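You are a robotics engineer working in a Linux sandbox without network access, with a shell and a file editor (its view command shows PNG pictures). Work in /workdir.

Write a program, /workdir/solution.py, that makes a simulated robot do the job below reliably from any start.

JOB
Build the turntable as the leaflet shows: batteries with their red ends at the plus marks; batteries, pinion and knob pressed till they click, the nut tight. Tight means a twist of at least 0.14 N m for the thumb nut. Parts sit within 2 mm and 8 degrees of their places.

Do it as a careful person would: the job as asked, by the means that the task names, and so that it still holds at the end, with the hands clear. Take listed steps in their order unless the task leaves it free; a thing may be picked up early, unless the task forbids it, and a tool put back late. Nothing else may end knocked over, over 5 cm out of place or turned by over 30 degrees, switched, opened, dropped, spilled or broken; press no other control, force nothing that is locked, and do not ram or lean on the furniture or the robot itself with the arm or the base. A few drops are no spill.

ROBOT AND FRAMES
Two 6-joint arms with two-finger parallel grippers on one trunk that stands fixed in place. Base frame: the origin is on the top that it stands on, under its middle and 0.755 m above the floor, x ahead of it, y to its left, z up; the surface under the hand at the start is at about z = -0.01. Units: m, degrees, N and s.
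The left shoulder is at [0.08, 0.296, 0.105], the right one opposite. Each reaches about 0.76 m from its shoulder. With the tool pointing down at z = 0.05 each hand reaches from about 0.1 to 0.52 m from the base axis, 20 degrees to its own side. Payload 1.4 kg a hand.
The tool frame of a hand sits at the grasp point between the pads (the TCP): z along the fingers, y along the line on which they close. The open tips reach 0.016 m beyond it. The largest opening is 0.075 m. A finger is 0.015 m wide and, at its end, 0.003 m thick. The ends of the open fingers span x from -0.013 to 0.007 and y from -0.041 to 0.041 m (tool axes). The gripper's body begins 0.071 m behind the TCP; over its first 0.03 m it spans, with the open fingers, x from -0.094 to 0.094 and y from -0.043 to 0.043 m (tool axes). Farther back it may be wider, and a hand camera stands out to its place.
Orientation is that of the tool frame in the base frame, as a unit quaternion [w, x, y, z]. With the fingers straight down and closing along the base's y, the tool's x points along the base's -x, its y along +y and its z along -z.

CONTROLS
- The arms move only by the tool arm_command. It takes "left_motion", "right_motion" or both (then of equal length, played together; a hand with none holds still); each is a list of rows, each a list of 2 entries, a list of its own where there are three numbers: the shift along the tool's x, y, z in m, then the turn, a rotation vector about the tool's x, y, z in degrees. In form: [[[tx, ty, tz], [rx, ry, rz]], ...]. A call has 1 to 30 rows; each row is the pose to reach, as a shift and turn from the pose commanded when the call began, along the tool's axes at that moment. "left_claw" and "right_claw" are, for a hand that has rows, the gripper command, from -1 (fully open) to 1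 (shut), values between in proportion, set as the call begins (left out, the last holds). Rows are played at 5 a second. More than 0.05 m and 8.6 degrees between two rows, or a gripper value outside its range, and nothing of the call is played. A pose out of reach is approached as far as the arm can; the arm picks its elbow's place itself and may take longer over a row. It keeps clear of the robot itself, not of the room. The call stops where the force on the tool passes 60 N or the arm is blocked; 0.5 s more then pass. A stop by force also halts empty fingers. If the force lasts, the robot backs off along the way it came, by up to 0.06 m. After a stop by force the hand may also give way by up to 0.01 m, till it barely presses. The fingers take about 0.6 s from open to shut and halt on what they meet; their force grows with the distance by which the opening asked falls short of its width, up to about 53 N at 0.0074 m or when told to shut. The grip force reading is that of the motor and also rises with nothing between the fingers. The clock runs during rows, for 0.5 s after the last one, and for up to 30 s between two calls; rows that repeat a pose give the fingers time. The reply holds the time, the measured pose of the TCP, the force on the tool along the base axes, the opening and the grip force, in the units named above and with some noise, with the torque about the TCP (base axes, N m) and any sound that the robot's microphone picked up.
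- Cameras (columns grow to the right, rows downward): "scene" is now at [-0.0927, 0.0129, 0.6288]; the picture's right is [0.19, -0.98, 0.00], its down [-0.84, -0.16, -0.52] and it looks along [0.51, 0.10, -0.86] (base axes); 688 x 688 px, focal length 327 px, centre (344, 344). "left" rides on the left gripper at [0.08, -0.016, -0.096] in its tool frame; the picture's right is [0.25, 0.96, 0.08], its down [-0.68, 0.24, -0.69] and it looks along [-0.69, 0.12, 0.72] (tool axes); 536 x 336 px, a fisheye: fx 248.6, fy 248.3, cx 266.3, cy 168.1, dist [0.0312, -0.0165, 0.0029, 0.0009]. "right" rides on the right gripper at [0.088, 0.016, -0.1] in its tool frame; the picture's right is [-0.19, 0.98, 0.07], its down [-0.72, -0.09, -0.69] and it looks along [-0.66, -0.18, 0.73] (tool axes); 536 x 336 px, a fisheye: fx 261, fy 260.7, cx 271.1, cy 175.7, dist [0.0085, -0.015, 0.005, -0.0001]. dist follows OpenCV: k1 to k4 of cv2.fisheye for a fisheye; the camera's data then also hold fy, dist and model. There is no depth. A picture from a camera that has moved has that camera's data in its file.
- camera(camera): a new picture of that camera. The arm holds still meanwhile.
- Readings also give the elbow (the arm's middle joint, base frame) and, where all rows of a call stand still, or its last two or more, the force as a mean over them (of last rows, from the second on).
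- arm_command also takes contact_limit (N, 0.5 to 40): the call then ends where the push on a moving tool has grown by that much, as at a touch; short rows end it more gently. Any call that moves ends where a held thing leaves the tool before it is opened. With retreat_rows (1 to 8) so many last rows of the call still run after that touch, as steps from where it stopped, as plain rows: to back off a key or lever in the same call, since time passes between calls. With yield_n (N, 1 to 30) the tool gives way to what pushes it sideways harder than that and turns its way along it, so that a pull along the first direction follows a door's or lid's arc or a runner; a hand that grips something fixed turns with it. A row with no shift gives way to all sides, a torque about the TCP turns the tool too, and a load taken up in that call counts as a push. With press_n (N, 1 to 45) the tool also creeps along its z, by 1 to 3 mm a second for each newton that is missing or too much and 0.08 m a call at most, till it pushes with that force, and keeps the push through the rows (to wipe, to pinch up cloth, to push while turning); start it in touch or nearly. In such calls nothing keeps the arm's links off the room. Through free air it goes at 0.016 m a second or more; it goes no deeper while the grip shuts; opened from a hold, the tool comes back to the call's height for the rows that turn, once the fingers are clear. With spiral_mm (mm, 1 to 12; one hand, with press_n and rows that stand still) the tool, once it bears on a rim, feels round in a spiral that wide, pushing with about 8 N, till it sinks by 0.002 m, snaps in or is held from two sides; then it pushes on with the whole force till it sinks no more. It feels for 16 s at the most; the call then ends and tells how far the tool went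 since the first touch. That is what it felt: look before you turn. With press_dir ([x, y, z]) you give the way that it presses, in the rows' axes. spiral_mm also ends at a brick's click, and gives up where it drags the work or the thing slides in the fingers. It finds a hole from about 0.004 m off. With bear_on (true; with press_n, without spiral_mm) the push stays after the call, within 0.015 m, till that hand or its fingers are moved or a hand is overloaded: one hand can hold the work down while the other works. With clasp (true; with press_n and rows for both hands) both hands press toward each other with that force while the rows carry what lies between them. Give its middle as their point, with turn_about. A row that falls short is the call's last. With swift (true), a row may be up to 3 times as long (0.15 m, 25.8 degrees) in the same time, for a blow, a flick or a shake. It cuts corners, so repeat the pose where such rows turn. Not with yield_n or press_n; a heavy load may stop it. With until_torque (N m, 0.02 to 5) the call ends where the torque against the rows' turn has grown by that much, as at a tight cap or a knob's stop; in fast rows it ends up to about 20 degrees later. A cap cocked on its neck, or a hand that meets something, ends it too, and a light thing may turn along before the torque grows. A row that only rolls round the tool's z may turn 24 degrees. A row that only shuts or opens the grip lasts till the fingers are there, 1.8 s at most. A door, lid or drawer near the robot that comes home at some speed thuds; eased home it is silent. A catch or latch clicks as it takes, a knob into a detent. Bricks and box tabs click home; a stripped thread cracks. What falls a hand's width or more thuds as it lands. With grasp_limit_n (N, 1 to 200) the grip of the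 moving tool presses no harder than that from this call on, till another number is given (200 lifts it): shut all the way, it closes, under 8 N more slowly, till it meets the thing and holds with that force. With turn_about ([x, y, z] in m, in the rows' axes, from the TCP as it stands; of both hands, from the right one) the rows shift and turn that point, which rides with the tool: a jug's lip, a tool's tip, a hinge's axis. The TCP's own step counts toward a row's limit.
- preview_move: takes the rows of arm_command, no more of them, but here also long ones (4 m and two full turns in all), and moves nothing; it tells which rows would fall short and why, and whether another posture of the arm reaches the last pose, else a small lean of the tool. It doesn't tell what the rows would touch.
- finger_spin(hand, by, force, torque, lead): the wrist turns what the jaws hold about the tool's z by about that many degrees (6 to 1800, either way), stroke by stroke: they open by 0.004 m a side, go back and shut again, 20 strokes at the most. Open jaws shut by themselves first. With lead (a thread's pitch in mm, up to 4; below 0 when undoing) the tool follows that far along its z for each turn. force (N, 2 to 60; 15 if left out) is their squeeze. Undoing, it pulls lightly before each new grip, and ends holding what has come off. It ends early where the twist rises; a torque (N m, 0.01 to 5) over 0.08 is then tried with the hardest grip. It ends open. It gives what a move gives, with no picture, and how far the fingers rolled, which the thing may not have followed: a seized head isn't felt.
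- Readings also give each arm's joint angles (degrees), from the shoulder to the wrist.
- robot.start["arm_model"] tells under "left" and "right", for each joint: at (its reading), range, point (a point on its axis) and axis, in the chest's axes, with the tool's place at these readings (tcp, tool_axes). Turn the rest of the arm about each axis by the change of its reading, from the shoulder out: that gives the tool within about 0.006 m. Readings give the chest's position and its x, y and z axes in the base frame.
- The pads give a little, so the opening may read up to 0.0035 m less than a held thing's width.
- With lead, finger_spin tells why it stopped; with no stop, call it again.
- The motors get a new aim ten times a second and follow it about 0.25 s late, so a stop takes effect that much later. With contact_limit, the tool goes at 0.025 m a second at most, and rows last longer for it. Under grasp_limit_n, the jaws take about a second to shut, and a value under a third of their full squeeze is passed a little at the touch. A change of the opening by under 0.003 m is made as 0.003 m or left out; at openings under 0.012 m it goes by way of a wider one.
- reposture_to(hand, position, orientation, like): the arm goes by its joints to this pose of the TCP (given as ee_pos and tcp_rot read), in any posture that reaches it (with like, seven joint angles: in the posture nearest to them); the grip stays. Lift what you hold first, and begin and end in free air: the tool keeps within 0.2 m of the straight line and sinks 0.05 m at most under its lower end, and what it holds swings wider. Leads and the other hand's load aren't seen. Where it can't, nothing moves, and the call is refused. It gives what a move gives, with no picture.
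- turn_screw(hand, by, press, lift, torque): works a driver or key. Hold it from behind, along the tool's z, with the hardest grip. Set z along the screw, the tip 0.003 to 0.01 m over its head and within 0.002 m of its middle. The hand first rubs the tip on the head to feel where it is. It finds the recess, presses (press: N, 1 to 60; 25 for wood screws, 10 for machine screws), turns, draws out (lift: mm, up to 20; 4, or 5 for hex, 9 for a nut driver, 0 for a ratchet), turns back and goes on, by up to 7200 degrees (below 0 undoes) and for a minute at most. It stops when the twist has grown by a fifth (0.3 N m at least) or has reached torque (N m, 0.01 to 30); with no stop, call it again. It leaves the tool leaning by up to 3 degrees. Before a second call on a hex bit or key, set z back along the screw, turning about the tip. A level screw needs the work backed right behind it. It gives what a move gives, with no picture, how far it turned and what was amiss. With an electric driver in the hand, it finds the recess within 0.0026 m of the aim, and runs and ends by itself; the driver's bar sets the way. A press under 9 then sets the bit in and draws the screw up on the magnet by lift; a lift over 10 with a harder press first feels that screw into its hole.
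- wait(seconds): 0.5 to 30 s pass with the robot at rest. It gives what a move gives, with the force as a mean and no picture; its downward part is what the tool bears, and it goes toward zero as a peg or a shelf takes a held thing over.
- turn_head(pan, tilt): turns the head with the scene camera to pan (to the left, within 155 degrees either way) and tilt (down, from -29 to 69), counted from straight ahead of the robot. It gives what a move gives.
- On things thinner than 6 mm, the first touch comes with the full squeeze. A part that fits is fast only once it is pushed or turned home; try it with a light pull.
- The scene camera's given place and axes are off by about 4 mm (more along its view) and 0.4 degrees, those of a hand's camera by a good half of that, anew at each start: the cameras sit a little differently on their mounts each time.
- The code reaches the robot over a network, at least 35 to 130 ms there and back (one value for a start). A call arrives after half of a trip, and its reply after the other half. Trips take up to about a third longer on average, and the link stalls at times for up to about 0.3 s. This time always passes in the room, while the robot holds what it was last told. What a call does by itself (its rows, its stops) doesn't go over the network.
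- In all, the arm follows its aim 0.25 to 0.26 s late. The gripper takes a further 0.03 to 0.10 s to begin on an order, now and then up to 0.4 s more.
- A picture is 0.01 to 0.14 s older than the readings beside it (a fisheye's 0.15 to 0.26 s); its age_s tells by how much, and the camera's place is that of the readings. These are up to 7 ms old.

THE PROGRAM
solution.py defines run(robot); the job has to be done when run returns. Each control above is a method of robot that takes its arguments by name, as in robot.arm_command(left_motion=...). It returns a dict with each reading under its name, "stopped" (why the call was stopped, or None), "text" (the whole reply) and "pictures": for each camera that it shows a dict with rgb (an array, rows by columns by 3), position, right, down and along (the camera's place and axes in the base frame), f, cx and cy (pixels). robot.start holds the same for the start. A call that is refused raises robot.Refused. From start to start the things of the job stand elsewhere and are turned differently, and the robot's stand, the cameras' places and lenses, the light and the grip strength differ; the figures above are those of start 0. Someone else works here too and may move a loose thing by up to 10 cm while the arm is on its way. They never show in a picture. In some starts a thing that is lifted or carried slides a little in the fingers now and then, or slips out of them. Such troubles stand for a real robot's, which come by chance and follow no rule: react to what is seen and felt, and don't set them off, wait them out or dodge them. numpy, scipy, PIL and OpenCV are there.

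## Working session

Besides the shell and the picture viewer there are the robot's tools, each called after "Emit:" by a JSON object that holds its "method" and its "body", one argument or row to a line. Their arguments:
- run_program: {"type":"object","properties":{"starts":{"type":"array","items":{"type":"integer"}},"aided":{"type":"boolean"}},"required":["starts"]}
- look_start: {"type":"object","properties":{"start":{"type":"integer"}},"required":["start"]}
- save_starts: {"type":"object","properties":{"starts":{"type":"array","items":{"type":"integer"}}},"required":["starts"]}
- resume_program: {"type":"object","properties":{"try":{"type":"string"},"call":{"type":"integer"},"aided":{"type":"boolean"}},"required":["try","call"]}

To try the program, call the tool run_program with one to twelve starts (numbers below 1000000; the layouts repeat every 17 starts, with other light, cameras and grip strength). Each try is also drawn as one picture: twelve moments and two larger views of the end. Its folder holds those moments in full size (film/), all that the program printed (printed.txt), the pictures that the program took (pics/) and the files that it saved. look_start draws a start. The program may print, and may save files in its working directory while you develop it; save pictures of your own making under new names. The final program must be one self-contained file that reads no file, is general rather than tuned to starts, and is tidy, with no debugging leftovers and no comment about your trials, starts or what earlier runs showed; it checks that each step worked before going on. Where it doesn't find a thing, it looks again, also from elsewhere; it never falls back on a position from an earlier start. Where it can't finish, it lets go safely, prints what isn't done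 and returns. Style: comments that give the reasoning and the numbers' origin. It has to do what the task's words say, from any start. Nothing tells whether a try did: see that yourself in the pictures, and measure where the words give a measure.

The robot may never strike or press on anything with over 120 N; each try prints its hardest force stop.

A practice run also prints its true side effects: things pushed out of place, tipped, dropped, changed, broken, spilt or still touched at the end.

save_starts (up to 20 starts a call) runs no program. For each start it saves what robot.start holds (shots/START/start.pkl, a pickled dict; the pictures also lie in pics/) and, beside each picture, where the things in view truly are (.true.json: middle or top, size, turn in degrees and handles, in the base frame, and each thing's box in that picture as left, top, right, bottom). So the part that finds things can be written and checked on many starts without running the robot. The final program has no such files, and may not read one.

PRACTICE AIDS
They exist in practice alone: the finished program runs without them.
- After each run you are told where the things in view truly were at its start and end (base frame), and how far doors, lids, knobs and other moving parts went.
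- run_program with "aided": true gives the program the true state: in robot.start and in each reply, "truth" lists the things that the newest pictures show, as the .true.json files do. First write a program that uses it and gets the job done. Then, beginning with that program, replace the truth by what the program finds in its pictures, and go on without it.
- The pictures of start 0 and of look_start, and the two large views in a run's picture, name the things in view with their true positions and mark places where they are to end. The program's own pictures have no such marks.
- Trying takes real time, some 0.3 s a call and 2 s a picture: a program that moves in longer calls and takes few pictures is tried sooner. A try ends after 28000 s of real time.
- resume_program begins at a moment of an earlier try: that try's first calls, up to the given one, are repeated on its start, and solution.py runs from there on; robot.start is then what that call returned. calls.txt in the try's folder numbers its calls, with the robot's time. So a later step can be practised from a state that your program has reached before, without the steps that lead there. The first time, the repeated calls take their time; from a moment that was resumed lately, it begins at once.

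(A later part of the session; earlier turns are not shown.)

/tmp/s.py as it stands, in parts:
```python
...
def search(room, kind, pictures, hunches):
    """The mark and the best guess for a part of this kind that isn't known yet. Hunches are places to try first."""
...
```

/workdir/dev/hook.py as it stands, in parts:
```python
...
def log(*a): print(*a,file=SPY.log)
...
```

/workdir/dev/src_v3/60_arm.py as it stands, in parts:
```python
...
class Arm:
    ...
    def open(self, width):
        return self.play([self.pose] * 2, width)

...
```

View /tmp/a.png

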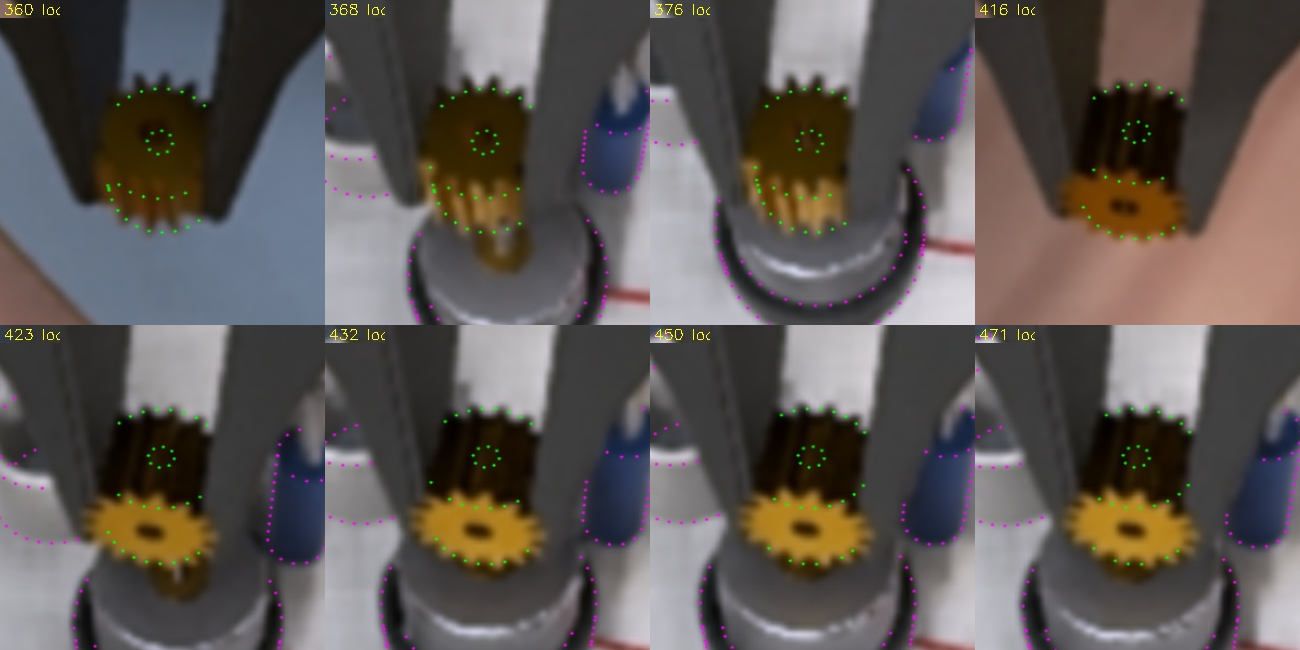

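```bash
cd /workdir; dev/lg 059_start258 336 361 130 | grep -v "^housing\|^slid\|preview"; python - <<'E'
import re,glob,numpy as np,collections
# grasp miss in z, force at the grasp and the later rim correction
rows=[]
for f in sorted(glob.glob('/workdir/runs/05*/log.txt')):
    kind=None;st=None
    for l in open(f):
        if l.startswith('  #') and ' F [' in l: F=eval(re.search(r' F (\[.*?\])',l).group(1));n=l.split()[0]
        if l.startswith('CHECKPOINT'): kind=' '.join(l.split(' t ')[0].split()[1:-1]);st=dict(g=0,p=0)
        if l.startswith('at grasp'): st['g']+=1;st['miss']=np.array(re.search(r'\[(.*?)\]',l).group(1).split(),float)[:3];st['F']=F[2]
        if l.startswith('load '):
            z=float(re.search(r'\[(.*?)\]',l).group(1).split()[2]);st.setdefault('z0',z);st['z']=z
        if l.startswith('PECK ['): st['p']+=1
        if l.startswith('LOWER'): st['low']=float(re.search(r'\[(.*?)\]',l).group(1).split()[2])
        if (l.startswith('PRESS') and kind in('pinion','speed knob')) or (l.startswith('SEAT') and 'low' in st and kind!='thumb nut'):
            rows.append((kind,st['g'],st['miss'][2],st['F'],st['low']+st['z']-st['z0'],st['p'],f[14:-8]+n))
for k in sorted({r[0] for r in rows}):
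    a=np.array([r[1:6] for r in rows if r[0]==k]);print(k,len(a),'height error',np.percentile(a[:,3],[0,5,50,95,100]).round(1),'corr with miss',np.corrcoef(a[:,1],a[:,3])[0,1].round(2))
for r in rows:
    if r[2]<-2.2 or abs(r[4])>3.2: print(r[0],r[1],*np.round(r[2:5],1),*r[5:])
E
```

```text
SEAT motor [-0.06 0.06 0.03] [-0.21 0.1 0. ] 0.84 55
CHECKPOINT pinion 336 t 519.5 cpu 128 16:06:21
plan pinion [195.84 -208.49 5.36] 1 5.2 [[196.0, -208.0, -1.0], (0, 12.0, 9.0), [346.0, 203.0, 28.0]]
first grasp 0.8 z [-0.17 -0.12 -0.98] y [-0.58 0.81 -0. ] 27
 #338 t525.6 l 18 [-173.9 -372. -12.1] {'claw': 0.28} -> [169.9 -166.5 82.6] F [-0.7, 2.2, -0.6] w 26.3 0.0 
loose pinion [0. -1.57 0.16] [0.1 0.04 -0. ] 0.82 44 mark 0.74
 #340 t527.8 l 7 [-2.2 -50.2 22.7] -> [195.7 -206.4 59.1] F [-1.1, 3.0, -0.6] w 26.3 0.1 
NOTE refit 0.59 0.7
loose pinion [-1.39 0.25 0.17] [0.12 0.21 0.07] 0.59 46 mark 0.54
cramp 0.0 0.1 2.0
 #342 t529.2 l 3 [-3.1 -0.9 24.1] -> [195.8 -211.8 36.6] F [-0.6, 2.6, 0.7] w 26.3 0.1 
 #343 t530.2 l 2 [-1.6 2.3 0.8] -> [196. -210.9 34.9] F [0.0, -0.6, 0.1] w 26.3 0.1 
 #344 t531.2 l 2 [-0.6 1.6 -0.7] -> [194.9 -208. 31.2] F [0.0, -2.4, -0.2] w 26.3 0.0 
 #345 t532.1 l 2 [-1.1 -1.6 6.1] -> [195.6 -208.8 27.6] F [0.5, -2.1, 0.0] w 26.3 0.0 
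 #346 t533.1 l 2 [-1. -0.6 6.5] -> [195.4 -209.6 24.1] F [1.6, -3.3, 1.3] w 26.3 0.0 
at grasp [0.88 -0.06 -3. 0.62 -0.13 0.25] 0.0
 #348 t534.2 l 2 [1.9 0.3 -11.2] -> [196.1 -209.3 34.8] F [-1.4, 3.0, 0.1] w 26.3 0.2 
 #349 t535.2 l 2 [-1.6 0.2 9.6] -> [195.9 -209. 24.3] F [1.5, -1.9, 1.3] w 26.3 0.1 
 #350 t536.2 l 2 [-0.3 -0.2 3.2] -> [195.9 -209. 24. ] F [1.7, -2.1, 2.6] w 26.3 0.0 
at grasp [0.41 -0.12 -3.61 0.2 -0.14 -0.24] 0.0
 #352 t537.3 l 2 [2.4 0.4 -10.6] -> [195.6 -209. 30.1] F [-0.5, 4.2, -0.5] w 26.3 0.1 
 #353 t538.2 l 2 [0.8 0.1 -5. ] -> [195.6 -209.5 31. ] F [2.0, -1.9, -0.4] w 26.3 0.0 
 #354 t539.2 l 2 [0.4 0.5 -4.2] -> [196.2 -209.2 37.5] F [3.2, -6.8, 1.1] w 26.3 0.0 
 #355 t540.2 l 2 [-2.2 0.2 12.6] -> [195.3 -208.9 24.8] F [4.5, -7.5, 1.4] w 26.3 0.1 
 #356 t541.2 l 2 [-1.1 -0.5 3.9] -> [195.7 -208.7 24.1] F [0.5, -2.4, 2.0] w 26.3 0.0 
at grasp [1.23 0.53 -3.14 0.47 -0.18 0.08] 0.0
 #358 t543.1 l 5 [0. 0. 0.] {'claw': 1.0} -> [195.9 -208.7 23.9] F [-0.5, 1.5, -0.2] w 11.8 54.1 
 #359 t544.9 l 5 [9.6 0.1 -48.8] -> [195.9 -208.3 69. ] F [3.1, -7.5, 0.7] w 11.8 54.0 
load pinion [-3.12 0.17 22.69] [0.21 -0. -0.98] [0.39 0.17 0.07 0.01 -0.01 0. ] 0.29 34
release 0.7 [-21.27 29.66 87.51 74.85 1.96 -10.06]
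 #361 t548.9 l 15 [-337.2 248.3 -137.9] -> [350.2 199.5 114.7] F [1.3, -1.5, 0.0] w 11.8 54.0 
ball post 190 height error [-2.6 -1.3  0.2  1.3  1.7] corr with miss -0.07
battery 27 height error [1.3 2.8 5.6 6.8 7. ] corr with miss 0.24
blue gear 48 height error [-0.9 -0.1  1.8  2.5  2.6] corr with miss 0.28
motor 50 height error [-1.1 -0.9 -0.1  1.5  4.6] corr with miss 0.34
pinion 59 height error [-2.5 -1.7  0.1  1.7  4.6] corr with miss 0.04
platter 45 height error [0.  0.1 0.4 3.8 5.3] corr with miss 0.08
red gear 48 height error [-1.1 -1.1 -0.7  3.9 30.1] corr with miss -0.04
speed knob 52 height error [-0.2 -0.1  1.7  3.2  4. ] corr with miss -0.03
yellow gear 48 height error [-2.3 -1.5 -0.8 -0.1  0. ] corr with miss 0.76
battery 3 1.3 1.1 5.4 1 050_start62#236
battery 1 0.6 1.2 5.1 1 050_start62#307
red gear 1 0.8 0.5 3.7 1 050_start62#524
battery 1 0.1 2.0 4.8 1 050_start63#176
battery 1 0.8 1.4 6.4 1 050_start63#214
battery 1 0.8 1.2 5.6 1 050_start63#282
battery 1 0.2 4.1 6.6 1 050_start65#175
battery 1 0.2 0.4 5.6 1 050_start65#240
battery 1 0.8 1.9 5.4 1 050_start65#299
battery 2 0.4 0.2 6.3 1 050_start66#175
battery 1 -1.4 2.5 5.5 1 050_start66#209
battery 3 -0.4 0.5 6.4 1 050_start66#286
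battery 1 -1.1 0.6 4.5 1 050_start72#169
battery 1 0.9 2.2 5.4 1 050_start72#241
battery 1 0.8 4.2 5.6 1 050_start72#324
battery 1 0.6 1.3 6.0 1 050_start74#203
battery 1 1.4 1.8 5.6 1 050_start74#330
battery 1 1.5 2.8 6.1 1 050_start75#362
battery 1 1.8 4.2 6.1 1 050_start75#428
battery 1 1.7 4.2 5.3 1 050_start75#550
battery 1 0.2 2.0 5.6 1 050_start80#181
battery 1 0.9 -1.5 7.0 1 050_start80#220
battery 1 -1.8 1.2 5.5 1 050_start80#292
battery 2 -2.0 3.9 7.0 1 050_start81#191
battery 1 -1.6 -1.2 5.8 1 050_start81#224
battery 1 1.0 3.3 5.4 1 050_start81#297
speed knob 1 0.9 3.3 3.2 1 050_start81#844
speed knob 1 0.9 3.3 3.2 1 050_start81#846
yellow gear 3 -2.8 3.7 -2.3 2 051_start166#464
platter 3 -2.3 -0.3 0.7 2 051_start25#785
platter 1 -0.3 0.6 4.5 2 051_start27#770
red gear 1 -0.2 1.0 4.0 2 052_start35#576
platter 1 0.0 -0.3 5.3 3 052_start36#780
red gear 1 1.4 0.9 4.0 1 053_start211#612
motor 1 0.8 0.2 4.5 1 055_start201#389
red gear 1 0.7 0.7 30.1 1 055_start201#567
motor 1 -0.0 0.9 4.6 2 055_start224#366
pinion 2 -2.2 4.7 4.6 1 055_start224#480
speed knob 1 0.3 0.1 4.0 1 058_start217#1075
platter 1 1.2 0.7 4.5 3 058_start218#759
ball post 3 -3.9 6.9 -0.7 2 058_start229#731
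platter 3 -4.1 1.0 0.3 2 058_start245#1018
yellow gear 3 -2.4 1.4 -1.3 1 059_start234#518
```

```bash
cd /workdir && wc -l src/* && cat src/25_models* | head -330
```

```text
    18 src/00_head.py
    85 src/10_geom.py
   148 src/20_solids.py
   132 src/25_models.py
   207 src/30_picture.py
   119 src/40_linkage.py
   104 src/50_room.py
   174 src/55_space.py
   211 src/60_arm.py
   240 src/65_search.py
    85 src/70_calibrate.py
   166 src/75_survey.py
   197 src/80_plan.py
   175 src/85_handle.py
   258 src/90_assemble.py
   104 src/95_run.py
  2423 total


# ----------------------------------------------------------------------------
# The kit and the hand. Sizes (mm) and colours are measured from close-up pictures.
# ----------------------------------------------------------------------------

WHITE, STEEL, BLACK = (0.8, 0.8, 0.8), (0.5, 0.5, 0.5), (0.15, 0.15, 0.16)
RED, YELLOW, BLUE = (0.74, 0.22, 0.2), (0.8, 0.62, 0.15), (0.22, 0.38, 0.72)
WOOD, BOARD_BLUE = (0.6, 0.45, 0.28), (0.47, 0.53, 0.62)
GREEN, BRASS, DARK_BRASS = (0.24, 0.5, 0.33), (0.62, 0.45, 0.12), (0.38, 0.26, 0.06)

# The housing's frame lies on its underside, below the spindle; the knob is at -x, -y.
FLOOR = 7
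BAYS = (-26, -52, -78)
SOCKETS = ((66, 62), (66, -62), (-66, -62), (-66, 62))
MOTOR_AT, BLUE_AT, YELLOW_AT, KNOB_AT = (32.42, 50.63), (45.92, 27.25), (36, 0), (-84, -89)


def housing_solids(plus_sides=()):
    """The empty housing. plus_sides tells for each bay on which side in y its plus mark is."""
    solids = [box((-95, 95), (-100, 100), (0, FLOOR), WHITE, outlined=False),
              Tube(14.9, FLOOR, 15.5, BLACK, MOTOR_AT, bore=12.45),
              Tube(4.7, FLOOR, 29.3, BLUE, BLUE_AT), Tube(2, 29.3, 44, STEEL, BLUE_AT, outlined=False),
              Tube(4.7, FLOOR, 36, YELLOW, YELLOW_AT), Tube(2, 36, 51, STEEL, YELLOW_AT, outlined=False),
              Tube(6.65, FLOOR, 45.4, RED), Tube(3, 45.4, 86, STEEL, outlined=False),
              Tube(11.1, FLOOR, 42.7, WHITE, KNOB_AT), Tube(3, 42.7, 52, STEEL, KNOB_AT, outlined=False)]
    solids += [Tube(11, FLOOR, 22.2, WHITE, at, bore=8.65) for at in SOCKETS]
    for side in (-1, 1):
        solids += [box((97.1 * side, 100 * side), (-95, 95), (4, 40.5), WHITE),
                   box((-90, 90), (102.1 * side, 105 * side), (4, 40.5), WHITE)]
    for x, plus in itertools.zip_longest(BAYS, plus_sides):
        solids.append(box((x - 5, x + 5), (-26, 26), (FLOOR, 9.9), BLACK))
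        for side in (-1, 1):
            solids.append(box((x - 8.6, x + 8.6), (26.1 * side, 29.3 * side), (FLOOR, 22.1),
                              RED if side == plus else BLACK))
            solids += [box((x + 7.9 * jaw, x + 10.5 * jaw), (14.3 * side, 19.8 * side), (FLOOR, 17.8), BLACK)
                       for jaw in (-1, 1)]
    return solids


def platter_solids(z=0.0):
    return [Tube(97.6, z, z + 4.8, BLACK), Tube(16.1, z + 4.8, z + 22, BLACK, lid=STEEL)]


OPEN = 75  # the fingers' widest opening


def finger_solids(width):
    """The fingers at this opening (mm) and their rail, in the tool frame."""
    solids = [box((-94, 7), (-48, 48), (-100, -60), BLACK, outlined=False)]
    for side in (-1, 1):
        tip, middle, root, back = (
            [(x, side * (width / 2 + y), z) for x in (x_min, 7.3) for y in (inner, outer)]
            for z, x_min, inner, outer in ((14.5, -5.1, -0.2, 2.5), (-12.1, -28.2, 0.6, 7.25),
                                           (-48, -60.5, 3, 22.1), (-60, -94, 0, 25)))
        solids += [Block(tip + middle, BLACK), Block(middle + root, BLACK),
                   Block(root + back, BLACK, outlined=False)]
    return solids


class Kind:
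    """A kind of part. Its frame lies in its underside, with z along its axis.

    It is gripped where it is this wide, with the fingertips at most `depth` below its top.
    """

    def __init__(self, name, solids, width=0, top=0, depth=0):
        self.name, self.solids = name, solids
        self.width, self.top, self.depth = width, top, depth
        self.skin = np.vstack([solid.skin(4 * MM) for solid in solids])
        self.radius, self.height = length(self.skin[:, :2]).max(), self.skin[:, 2].max()
        self.middle = UP * self.height / 2
        self.reach = length(self.skin - self.middle).max()
        self.rolls = self.height > 1.2 * self.radius  # it can lie on its side


HOUSING = Kind("housing", housing_solids())
BATTERY = Kind("battery", [Tube(6.9, 0, 34.2, GREEN), Tube(6.9, 34.2, 48.8, RED)], 14, 50, 25)
MOTOR = Kind("motor", [Tube(12, 0, 20.7, (0.45, 0.35, 0.25), lid=(0.7, 0.7, 0.75)), Tube(3.9, 20.7, 22.3, BRASS),
                       Tube(1, 22.3, 32, STEEL, outlined=False)], 24, 20.7, 8)
PINION = Kind("pinion", [Tube(7.1, 0, 11.8, DARK_BRASS, bore=1.5, lid=BRASS)], 13, 12, 9)
BLUE_GEAR = Kind("blue gear", [Tube(20.4, 0, 4, BLUE), Tube(8, 4, 14, BLUE, bore=2)], 16, 14, 8)
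YELLOW_GEAR = Kind("yellow gear", [Tube(21.8, 0, 4, YELLOW), Tube(8, 4, 14, YELLOW, bore=2)], 16, 14, 8)
RED_GEAR = Kind("red gear", [Tube(28.9, 0, 3.5, RED), Tube(11, 3.5, 8, RED), box((-7, 7), (-7, 7), (8, 17.5), RED),
                             Tube(3, 17.5, 17.55, (0.15, 0.03, 0.03))], 14, 17.5, 6.5)
POST = Kind("ball post", [Tube(7.85, 0, 39.7, BLACK), Tube(4.25, 39.7, 44, STEEL)], 16, 39.7, 16)
PLATTER = Kind("platter", platter_solids(), 32, 22, 14)
KNOB = Kind("speed knob", [Tube(10.1, 1, 15, BLACK)], 20, 16, 11)
NUT = Kind("thumb nut", [Tube(14.1, 0.8, 14.2, DARK_BRASS, lid=BRASS)], 28, 15, 10)


class Seat:
    """Where a part belongs in the housing (mm). Its foot, a point of its own frame, has to find the
    seat at the height `entry`, and may have to pass over the spindle's tip at `approach` before that."""

    def __init__(self, kind, at, height, entry, clicks=False, approach=0, posture=np.eye(4), foot=(0, 0, 0)):
        self.kind, self.clicks, self.foot = kind, clicks, np.array(foot) * MM
        self.place, self.entry, self.approach = np.r_[at, height], entry, max(entry, approach)
        self.headroom = self.approach + 21 - height  # for the strokes with which the seat is sought
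        self.pose = shift(*self.place * MM) @ posture @ shift(*-self.foot)
        self.filled = False


def leaflet_steps(plus_sides):
    """The seats in the leaflet's order. A battery's z points to its red end."""
    return [*(Seat(BATTERY, (x, 0), 16.9, 29, clicks=True, posture=turn(x=-90 * plus), foot=(0, 0, 25))
              for x, plus in zip(BAYS, plus_sides)),
            Seat(MOTOR, MOTOR_AT, 6, 15.5), Seat(PINION, MOTOR_AT, 29, 37, clicks=True),
            Seat(BLUE_GEAR, BLUE_AT, 29.3, 44.6), Seat(YELLOW_GEAR, YELLOW_AT, 36, 51.5),
            Seat(RED_GEAR, (0, 0), 45.4, 86), *(Seat(POST, at, 6.2, 22.2) for at in SOCKETS),
            Seat(PLATTER, (0, 0), 52.3, 63, approach=86), Seat(KNOB, KNOB_AT, 42, 52, clicks=True),
            Seat(NUT, (0, 0), 75.5, 86)]


# The kit lies on a blue board with a notch, low wooden holders and the leaflet's stand. The
# board's frame lies in the middle of its top. The room's walls begin just beyond its edges.
BOARD = Kind("board", [*(Tube(15, 0, 9, WOOD, (-136.3, y), bore=9) for y in (203, 270, 337, 404)),
                       *(box((x - 2.5, x + 2.5), (-316.5, -292.5), (0, 5), WOOD)
                         for x in (113.4, 94.4, 52.4, 33.4, -9.6, -28.6))])
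BOARD_THICKNESS, TABLE_EDGE, BACK_WALL, SIDE_WALLS = 9, -380, 183, 603
LEAFLET_FOOT = (-19, 153)
LEAFLET = np.array([(LEAFLET_FOOT[0] + 0.57 * z, LEAFLET_FOOT[1] + y, z)
                    for y in range(0, 431, 10) for z in range(0, 271, 10)]) * MM
# The robot's feet, in the base frame.
FEET = Kind("feet", [Tube(55, -10, 40, BLACK),
                     *(box((17, 104), (190 * side, 405 * side), (-10, 0), BLACK) for side in (-1, 1)),
                     *(box((24, 96), (198 * side, 398 * side), (0, 20), BLACK) for side in (-1, 1)),
                     *(Tube(35, 20, 60, BLACK, (60, 299 * side)) for side in (-1, 1))])


def board_covers(x, y):
    return (x > -175) & (abs(y) < 579) & ~((x < 74) & (-264 < y) & (y < -73))
```

```bash
cd /workdir && cat src/00_head.py src/10_geom.py src/20_solids.py src/30_picture.py
```

```text
"""Builds the display turntable."""
import contextlib
import functools
import heapq
import itertools
import re

import cv2
import numpy as np
from scipy.optimize import least_squares
from scipy.spatial import ConvexHull, KDTree
from scipy.spatial.transform import Rotation

cv2.setNumThreads(1)

MM = 0.001
UP = np.array([0.0, 0.0, 1.0])


# ----------------------------------------------------------------------------
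# Poses are 4 x 4 matrices; lengths are in m and angles in degrees.
# ----------------------------------------------------------------------------

def shift(x=0.0, y=0.0, z=0.0):
    pose = np.eye(4)
    pose[:3, 3] = x, y, z
    return pose


def turn(x=0.0, y=0.0, z=0.0):
    """The turn by the rotation vector (x, y, z)."""
    pose = np.eye(4)
    pose[:3, :3] = cv2.Rodrigues(np.radians([x, y, z], dtype=float))[0]
    return pose


def inverse(pose):
    out = np.eye(4)
    out[:3, :3] = pose[:3, :3].T
    out[:3, 3] = -pose[:3, 3] @ pose[:3, :3]
    return out


def apply(pose, points):
    return np.asarray(points) @ pose[:3, :3].T + pose[:3, 3]


def placed(pose, position):
    """The same orientation at another position."""
    out = pose.copy()
    out[:3, 3] = position
    return out


def about(point, rotation):
    """The rotation, made about a point instead of the origin."""
    return placed(rotation, point - apply(rotation, point))


def nudged(pose, step):
    """The pose shifted by step[:3] (mm) and turned by step[3:], in its own axes."""
    return pose @ placed(turn(*step[3:]), np.asarray(step[:3]) * MM)


def difference(pose, other):
    """The step for nudged() that leads from pose to other."""
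    step = inverse(pose) @ other
    return np.r_[step[:3, 3] / MM, Rotation.from_matrix(step[:3, :3]).as_rotvec(degrees=True)]


def length(vectors):
    return np.sqrt(np.einsum("...i,...i", vectors, vectors))


def unit(vectors):
    return vectors / np.maximum(length(vectors), 1e-12)[..., None]


def heading(vector):
    return np.degrees(np.arctan2(vector[1], vector[0]))


def angle_between(a, b):
    return np.degrees(np.arctan2(length(np.cross(a, b)), np.dot(a, b)))


def swing(a, b):
    """The shortest turn that takes direction a to direction b."""
    axis = np.cross(a, b)
    if length(axis) < 1e-9:
        axis = np.cross(a, [0.6, 0.8, 0.0])
    return turn(*unit(axis) * angle_between(a, b))


def wobble(deviations, pose):
    """The covariance of a step of this pose, if the outer frame takes steps with these standard deviations."""
    moves = np.array([100 * difference(pose, nudged(np.eye(4), step / 100) @ pose) for step in np.diag(deviations)])
    return moves.T @ moves


def spread(xy, z, tilt, spin, pose=np.eye(4), centre=(0, 0, 0)):
    """The same for steps along the outer axes, with the turns made about a point of the pose."""
    return wobble([xy, xy, z, tilt, tilt, spin], shift(*-apply(pose, centre)) @ pose)

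# ----------------------------------------------------------------------------
# Solid models: tubes and convex blocks that can be ray-cast and outlined.
# ----------------------------------------------------------------------------

class Tube:
    """An upright cylinder, hollow if it has a bore. Sizes are given in mm. A lid is of bright metal."""

    def __init__(self, radius, bottom, top, colour, at=(0, 0), bore=0, lid=None, outlined=True):
        self.radius, self.bore = radius * MM, bore * MM
        self.bottom, self.top = bottom * MM, top * MM
        self.centre = np.array([at[0], at[1], 0]) * MM
        self.low = self.centre + np.array([-radius, -radius, bottom]) * MM
        self.high = self.centre + np.array([radius, radius, top]) * MM
        self.outlined, self.mirrors = outlined, lid is not None
        # The light comes from above: walls are dimmer than tops, bores dimmer still.
        colour = np.array(colour, float)
        self.shades = np.array([0.8 * colour, colour if lid is None else lid, 0.55 * colour])

    def cast(self, eye, rays):
        """Distance to the first hit along each ray (inf for none) and the colour there."""
        eye = eye - self.centre
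        a = np.maximum(rays[:, 0] ** 2 + rays[:, 1] ** 2, 1e-12)
        b = rays[:, :2] @ eye[:2]
        c = eye[:2] @ eye[:2]
        hits = np.full((3, len(rays)), np.inf)
        for face, radius, root in ((0, self.radius, -1), (2, self.bore, 1)):
            if radius:
                square = b * b - a * (c - radius ** 2)
                t = (root * np.sqrt(np.maximum(square, 0)) - b) / a
                z = eye[2] + t * rays[:, 2]
                good = (square > 0) & (t > 0) & (z > self.bottom) & (z < self.top)
                hits[face, good] = t[good]
        if not self.bottom < eye[2] < self.top:
            t = (np.clip(eye[2], self.bottom, self.top) - eye[2]) / (rays[:, 2] + 1e-12)
            square = c + t * (2 * b + t * a)
            good = (t > 0) & (square < self.radius ** 2) & (square >= self.bore ** 2)
            hits[1, good] = t[good]
        return hits.min(0), self.shades[hits.argmin(0)]

    def outline(self, eye, spacing):
        """Points and tangents along the rims and the two silhouette lines."""
        points, tangents = [], []
        for radius in filter(None, (self.radius, self.bore)):
            ring = circle(6.3 * radius / spacing)
            for z in (self.bottom, self.top):
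                points.append(self.centre + radius * ring + z * UP)
                tangents.append(np.cross(UP, ring))
        toward = (eye - self.centre)[:2]
        if length(toward) > 1.05 * self.radius:
            heights = self.bottom + fractions(self.top - self.bottom, spacing) * (self.top - self.bottom)
            for side in (-1, 1):
                at = np.arctan2(toward[1], toward[0]) + side * np.arccos(self.radius / length(toward))
                foot = self.centre + self.radius * np.array([np.cos(at), np.sin(at), 0])
                points.append(foot + heights[:, None] * UP)
                tangents.append(np.tile(UP, (len(heights), 1)))
        return np.vstack(points), np.vstack(tangents)

    def skin(self, spacing):
        """Points all over the wall and the two ends."""
        rings = [(self.radius, z) for z in steps(self.bottom, self.top, spacing)]
        rings += [(r, z) for r in steps(self.bore, self.radius, spacing)[:-1] for z in (self.bottom, self.top)]
        return np.vstack([self.centre + r * circle(6.3 * r / spacing) + z * UP for r, z in rings])


class Block:
    """The convex hull of some corners, given in mm."""

    def __init__(self, corners, colour, outlined=True):
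        self.corners = np.array(corners, float) * MM
        self.low, self.high = self.corners.min(0), self.corners.max(0)
        self.outlined, self.mirrors = outlined, False
        hull = ConvexHull(self.corners)
        self.planes = np.unique(hull.equations.round(7), axis=0)
        self.shades = np.outer(np.where(self.planes[:, 2] > 0.9, 1.0, 0.8), colour)
        # The bounding box's planes keep distances from coming out far too small beyond sharp edges.
        self.bounds = np.r_[self.planes, np.c_[np.eye(3), -self.high], np.c_[-np.eye(3), self.low]]
        # Creases of under 20 degrees make no edge in a picture.
        self.edges = {tuple(sorted(set(hull.simplices[i]) & set(hull.simplices[j])))
                      for i, others in enumerate(hull.neighbors) for j in others
                      if hull.equations[i, :3] @ hull.equations[j, :3] < 0.94}

    def cast(self, eye, rays):
        rate = self.planes[:, :3] @ rays.T + 1e-12
        t = -(self.planes[:, :3] @ eye + self.planes[:, 3])[:, None] / rate
        entries = np.where(rate < 0, t, -np.inf)
        enter, leave = entries.max(0), np.where(rate > 0, t, np.inf).min(0)
        return np.where((enter < leave) & (enter > 0), enter, np.inf), self.shades[entries.argmax(0)]

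    def outline(self, eye, spacing):
        points, tangents = [], []
        for i, j in sorted(self.edges):
            along = self.corners[j] - self.corners[i]
            points.append(self.corners[i] + fractions(length(along), spacing)[:, None] * along)
            tangents.append(np.tile(unit(along), (len(points[-1]), 1)))
        return np.vstack(points), np.vstack(tangents)

    def distance(self, points):
        """How far points lie outside (below 0 inside); too small rather than too large."""
        return (self.bounds[:, :3] @ points.T + self.bounds[:, 3:]).max(0)

    def least_distance(self, points, cap):
        """The distance of the nearest of many points, if that is under the cap."""
        return self.distance(points).min(initial=cap)

    def skin(self, spacing):
        """Points all over the bounding box."""
        ticks = [steps(low, high, spacing) for low, high in zip(self.low, self.high)]
        points = np.array(list(itertools.product(*ticks)))
        return points[self.distance(points) > -1e-5]


def circle(count):
    around = np.linspace(0, 2 * np.pi, max(8, int(count)), endpoint=False)
    return np.c_[np.cos(around), np.sin(around), 0 * around]


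def steps(low, high, spacing):
    return np.linspace(low, high, int(np.ceil((high - low) / spacing)) + 1)


def fractions(span, spacing):
    count = max(1, int(span / spacing))
    return (np.arange(count) + 0.5) / count


def box(xs, ys, zs, colour, outlined=True):
    return Block(list(itertools.product(xs, ys, zs)), colour, outlined)


def cast_rays(bodies, eye, rays):
    """Distance and colour (nan for none) of the first hit on a list of (solids, pose)."""
    depth, colours = np.full(len(rays), np.inf), np.full((len(rays), 3), np.nan)
    axis = unit(rays.sum(0))
    fan = np.arccos((rays @ axis).min(initial=1))
    for solids, pose in bodies:
        local_eye, local_rays = apply(inverse(pose), eye), rays @ pose[:3, :3]
        # Solids whose bounding ball lies outside the fan of rays are skipped.
        low, high = np.array([(solid.low, solid.high) for solid in solids]).swapaxes(0, 1)
        toward = (low + high) / 2 - local_eye
        off_axis = np.arccos(np.clip(unit(toward) @ (axis @ pose[:3, :3]), -1, 1))
        in_fan = length(toward) * np.sin(np.clip(off_axis - fan, 0, np.pi / 2)) < length(high - low) / 2
        for solid in itertools.compress(solids, in_fan):
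            distance, colour = solid.cast(local_eye, local_rays)
            nearer = distance < depth
            depth[nearer], colours[nearer] = distance[nearer], colour[nearer]
    return depth, colours


# ----------------------------------------------------------------------------
# Pictures, and fitting a solid model to the edges in them.
# ----------------------------------------------------------------------------

def likeness(colours, wanted, hue_spread=0.3, shade_spread=0.6):
    """From 1 for the same colour down to 0. The spreads are relative to the brightness."""
    colours, wanted = np.maximum(colours, 0) + 0.06, np.float32(wanted) + np.full(3, 0.06, np.float32)
    seen, due = (each @ np.full((3, 1), 1 / 3, np.float32) for each in (colours, wanted))
    hue, shade = length(colours / seen - wanted / due), np.log(seen / due)[..., 0]
    return np.exp(-(shade / shade_spread) ** 2 - (hue / hue_spread) ** 2)


def edge_field(image):
    """Slopes as squared complex numbers: with its angle doubled, an edge is the same whichever side is brighter."""
    down, right = np.gradient(np.log(image + 0.1), axis=(0, 1))
    return ((right + 1j * down) ** 2).sum(-1)


class Picture:
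    """A hand camera's picture with its lens, the camera's pose and the hand's (solids, pose)."""

    def __init__(self, data, pose, gains, hand):
        self.pose, self.eye, self.hand = pose, pose[:3, 3], hand
        self.smooth = cv2.GaussianBlur(np.float32(data["rgb"] * (gains / 255)), (0, 0), 0.7)
        self.focal = np.array([data["f"], data["fy"]])
        self.centre = np.array([data["cx"], data["cy"]])
        self.dist = np.r_[np.asarray(data["dist"])[::-1], 1.0]
        self.size = np.array(self.smooth.shape[1::-1])

    def pixels(self, points):
        points = (points - self.eye) @ self.pose[:3, :3]
        off_axis = np.maximum(length(points[..., :2]), 1e-12)
        angle = np.arctan2(off_axis, points[..., 2])
        scale = angle * np.polyval(self.dist, angle * angle) / off_axis
        return points[..., :2] * scale[..., None] * self.focal + self.centre

    def rays(self, pixels):
        flat = (pixels - self.centre) / self.focal
        angle = radius = np.maximum(length(flat), 1e-12)
        for _ in range(5):
            angle = radius / np.polyval(self.dist, angle * angle)
        rays = np.concatenate([flat * (np.sin(angle) / radius)[..., None], np.cos(angle)[..., None]], -1)
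        return rays @ self.pose[:3, :3].T

    def shows(self, pixels, margin=4):
        """Whether pixels lie in the frame and in the lens's image circle (radius 275 px)."""
        return (((pixels > margin) & (pixels < self.size - 1 - margin)).all(-1)
                & (length(pixels - self.centre) < 265 - margin))

    def clear(self):
        """An image that is 1 where the room shows, and 0 on and near the fingers."""
        pixels = np.mgrid[2:self.size[0]:4, 2:self.size[1]:4].T
        depth, _ = cast_rays([self.hand], self.eye, self.rays(pixels).reshape(-1, 3))
        clear = np.isinf(depth).reshape(pixels.shape[:2]) & self.shows(pixels, 0)
        return cv2.resize(cv2.erode(np.float32(clear), None, borderValue=0), self.size)

    def standing_out(self):
        """An image that is near 1 where the colour differs from that of its surroundings."""
        small = np.uint8(255 * self.smooth[2::4, 2::4].clip(0, 1))
        return 1 - likeness(self.smooth, cv2.resize(cv2.medianBlur(small, 25), self.size) / np.float32(255), 0.2, 0.35)

    def roundness(self, radius):
        """An image that is high where edges run round a pixel at about this radius (px), whatever the colours."""
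        edges = edge_field(self.smooth)
        edges /= abs(edges) + 0.02 ** 2
        y, x = np.mgrid[:2 * int(1.5 * radius) + 1, :2 * int(1.5 * radius) + 1] - int(1.5 * radius)
        ring = np.exp(-(6 * np.hypot(x, y) / radius - 6) ** 2 + 2j * np.arctan2(y, x))
        score = (cv2.filter2D(edges.real, -1, ring.real) + cv2.filter2D(edges.imag, -1, ring.imag)) / abs(ring).sum()
        return cv2.dilate(score.clip(0) ** 2, np.ones((7, 7)))

    def sample(self, pixels, image=None):
        """The image at a two-dimensional array of pixels."""
        return cv2.remap(self.smooth if image is None else image, pixels.astype(np.float32), None,
                         cv2.INTER_CUBIC, borderMode=cv2.BORDER_REPLICATE)

    def colours_at(self, points):
        return self.sample(self.pixels(points)[None])[0]

    def sees(self, points):
        """Whether points lie in the frame, clear of the fingers."""
        return self.sample(self.pixels(points)[None], self.clear)[0] > 0.5


class Outline:
    """The visible edges of a body in a picture, with the colours expected on either side."""

    def __init__(self, picture, solids, pose, others=(), step_px=3.0):
        self.picture = picture
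        eye = apply(inverse(pose), picture.eye)
        spacing = step_px * length(eye) / picture.focal[0]
        parts = [(*solid.outline(eye, spacing), solid.mirrors) for solid in solids if solid.outlined]
        points, tangents = (np.vstack([part[k] for part in parts]) for k in (0, 1))
        mirrors = np.concatenate([np.full(len(part[0]), part[2]) for part in parts])
        pixels = picture.pixels(apply(pose, points))
        along = picture.pixels(apply(pose, points + 0.1 * MM * tangents)) - pixels
        normals = unit(along)[:, ::-1] * [1, -1]
        keep = picture.shows(pixels)
        points, pixels, normals, mirrors = points[keep], pixels[keep], normals[keep], mirrors[keep]

        # Rays just beside the edge tell whether it is hidden. Rays 2.2 px off tell
        # whether another edge lies so near that the blur would merge the two.
        offsets = np.array([-2.2, -0.2, 0.2, 2.2])
        rays = picture.rays(pixels + offsets[:, None, None] * normals)
        depth, colours = cast_rays([(solids, pose), *others], picture.eye, rays.reshape(-1, 3))
        depth, colours = depth.reshape(4, -1), colours.reshape(4, -1, 3)
        behind = np.minimum(depth[1], depth[2]) - length(apply(pose, points) - picture.eye)
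        known = np.nan_to_num(colours, nan=5.0)
        changes = np.diff(known, axis=0)
        sizes = np.minimum(length(changes), 0.7)
        alike = (changes * changes[1]).sum(-1) > 0
        clutter = (sizes * np.where(alike, 2.0, 0.7))[[0, 2]].max(0)
        # A ray that grazes a steep wall meets it some millimetres before the edge.
        keep = (behind > -8 * MM) & (sizes[1] > 0.15) & (clutter < sizes[1])
        self.points, self.pixels, self.normals = points[keep], pixels[keep], normals[keep]
        colours[:, mirrors] = np.nan  # bright metal may mirror anything from the dark hand to the lamp
        self.before, self.after = colours[1, keep], colours[2, keep]

    def strengths(self, reach):
        """How strongly the colour changes as expected, every half pixel along each normal."""
        offsets = np.arange(-reach - 2, reach + 2.25, 0.5)
        strip = self.picture.sample(self.pixels[:, None] + offsets[:, None] * self.normals[:, None])
        # Where the model doesn't know the background, the picture supplies it.
        before = np.where(np.isnan(self.before[:, None]), strip[:, :-8], self.before[:, None])
        after = np.where(np.isnan(self.after[:, None]), strip[:, 8:], self.after[:, None])
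        slope = strip[:, 5:-3] - strip[:, 3:-5]
        agreement = (unit(slope) * unit(after - before)).sum(-1)
        return offsets[4:-4], length(slope) * np.clip(0.5 + agreement, 0, 1)

    def matches(self, reach):
        """The three strongest edges across each point: their offsets in px and strengths."""
        offsets, strength = self.strengths(reach)
        left, middle, right = strength[:, :-2], strength[:, 1:-1], strength[:, 2:]
        peaks = np.where((middle > left) & (middle >= right), middle, 0)
        fine = offsets[1:-1] + 0.25 * (right - left) / np.maximum(2 * middle - left - right, 1e-6)
        best = np.argsort(-peaks, axis=1)[:, :3]
        return np.take_along_axis(fine, best, 1), np.take_along_axis(peaks, best, 1)

    def best_slide(self, reach, blur):
        """The shift, within reach px, that lays the outline on the strongest edges."""
        pixels = self.pixels.round().astype(int)
        low, high = pixels.min(0), pixels.max(0)
        crop = self.picture.sample(np.mgrid[low[0] - reach:high[0] + reach + 1, low[1] - reach:high[1] + reach + 1].T)
        down, right = np.gradient(cv2.GaussianBlur(crop, (0, 0), blur) * blur, axis=(0, 1))
        score = np.zeros((2 * reach + 1, 2 * reach + 1))
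        for (u, v), normal, change in zip(pixels - low, self.normals, self.after - self.before):
            window = np.s_[v:v + 2 * reach + 1, u:u + 2 * reach + 1]
            slope = normal[0] * right[window] + normal[1] * down[window]
            score += np.tanh((length(slope) if np.isnan(change[0]) else slope @ change) / 0.08)
        return np.array(np.unravel_index(score.argmax(), score.shape))[::-1] - reach

    def moves(self, pose):
        """How far each point lies along its normal when the body has this pose (px)."""
        return ((self.picture.pixels(apply(pose, self.points)) - self.pixels) * self.normals).sum(1)

    def jacobian(self, pose):
        here = self.moves(pose)
        return np.array([(self.moves(nudged(pose, 0.01 * axis)) - here) / 0.01 for axis in np.eye(6)]).T


class Fit:
    """A body's pose, fitted to the edges of one picture.

    doubt is the covariance of a pose (mm and degrees, as in nudged). support is
    the share of the outline's points that lie on an edge, and count their number.
    weakest is that share for the worst direction: a long shadow has sides, but no ends.
    """

    def __init__(self, picture, solids, guess, doubt, others=(), reaches=(8, 4, 2.5), start=None):
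        self.pose = guess if start is None else start
        self.support, self.weakest, self.count, self.doubt = 0.0, 0.0, 0, doubt
        prior = np.linalg.inv(doubt)
        for reach in reaches:
            outline = Outline(picture, solids, self.pose, others)
            if len(outline.points) < 8:
                return
            found, strength = outline.matches(reach)
            # Slopes under 0.015 a pixel are grain; from 0.06 on an edge counts in full.
            trust = np.clip((strength - 0.015) / 0.045, 0, 1) * strength / (strength[:, :1] + 1e-6)
            jacobian = outline.jacobian(self.pose)
            rows = np.arange(len(found))
            for scale in np.geomspace(reach / 2, max(0.5, reach / 6), 5):
                errors = found - outline.moves(self.pose)[:, None]
                likely = trust / (1 + (errors / scale) ** 2) ** 2
                error, weight = errors[rows, likely.argmax(1)], likely.max(1)
                # Neighbouring points err together, so each counts as if 2 * scale px off.
                weighted = jacobian.T * weight / (2 * scale) ** 2
                self.doubt = np.linalg.inv(weighted @ jacobian + prior)
                pull = weighted @ error + prior @ difference(self.pose, guess)
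                self.pose = nudged(self.pose, self.doubt @ pull)
        on_edge = (trust * (abs(found - outline.moves(self.pose)[:, None]) < 1.0)).max(1)
        facing = (outline.normals @ circle(8)[:4, :2].T) ** 2 + 1e-6
        self.count, self.support = len(found), (on_edge > 0.15).mean()
        self.weakest = (on_edge @ facing / facing.sum(0)).min()


def slid(picture, solids, pose, others, reach, blur=1.4):
    """A coarse fit: the pose swung about the camera till the outline meets edges."""
    outline = Outline(picture, solids, pose, others, step_px=4.0)
    if len(outline.points) < 8:
        return pose
    middle = np.median(outline.pixels, axis=0)
    before, after = picture.rays(middle), picture.rays(middle + outline.best_slide(reach, blur))
    return about(picture.eye, swing(before, after)) @ pose
```

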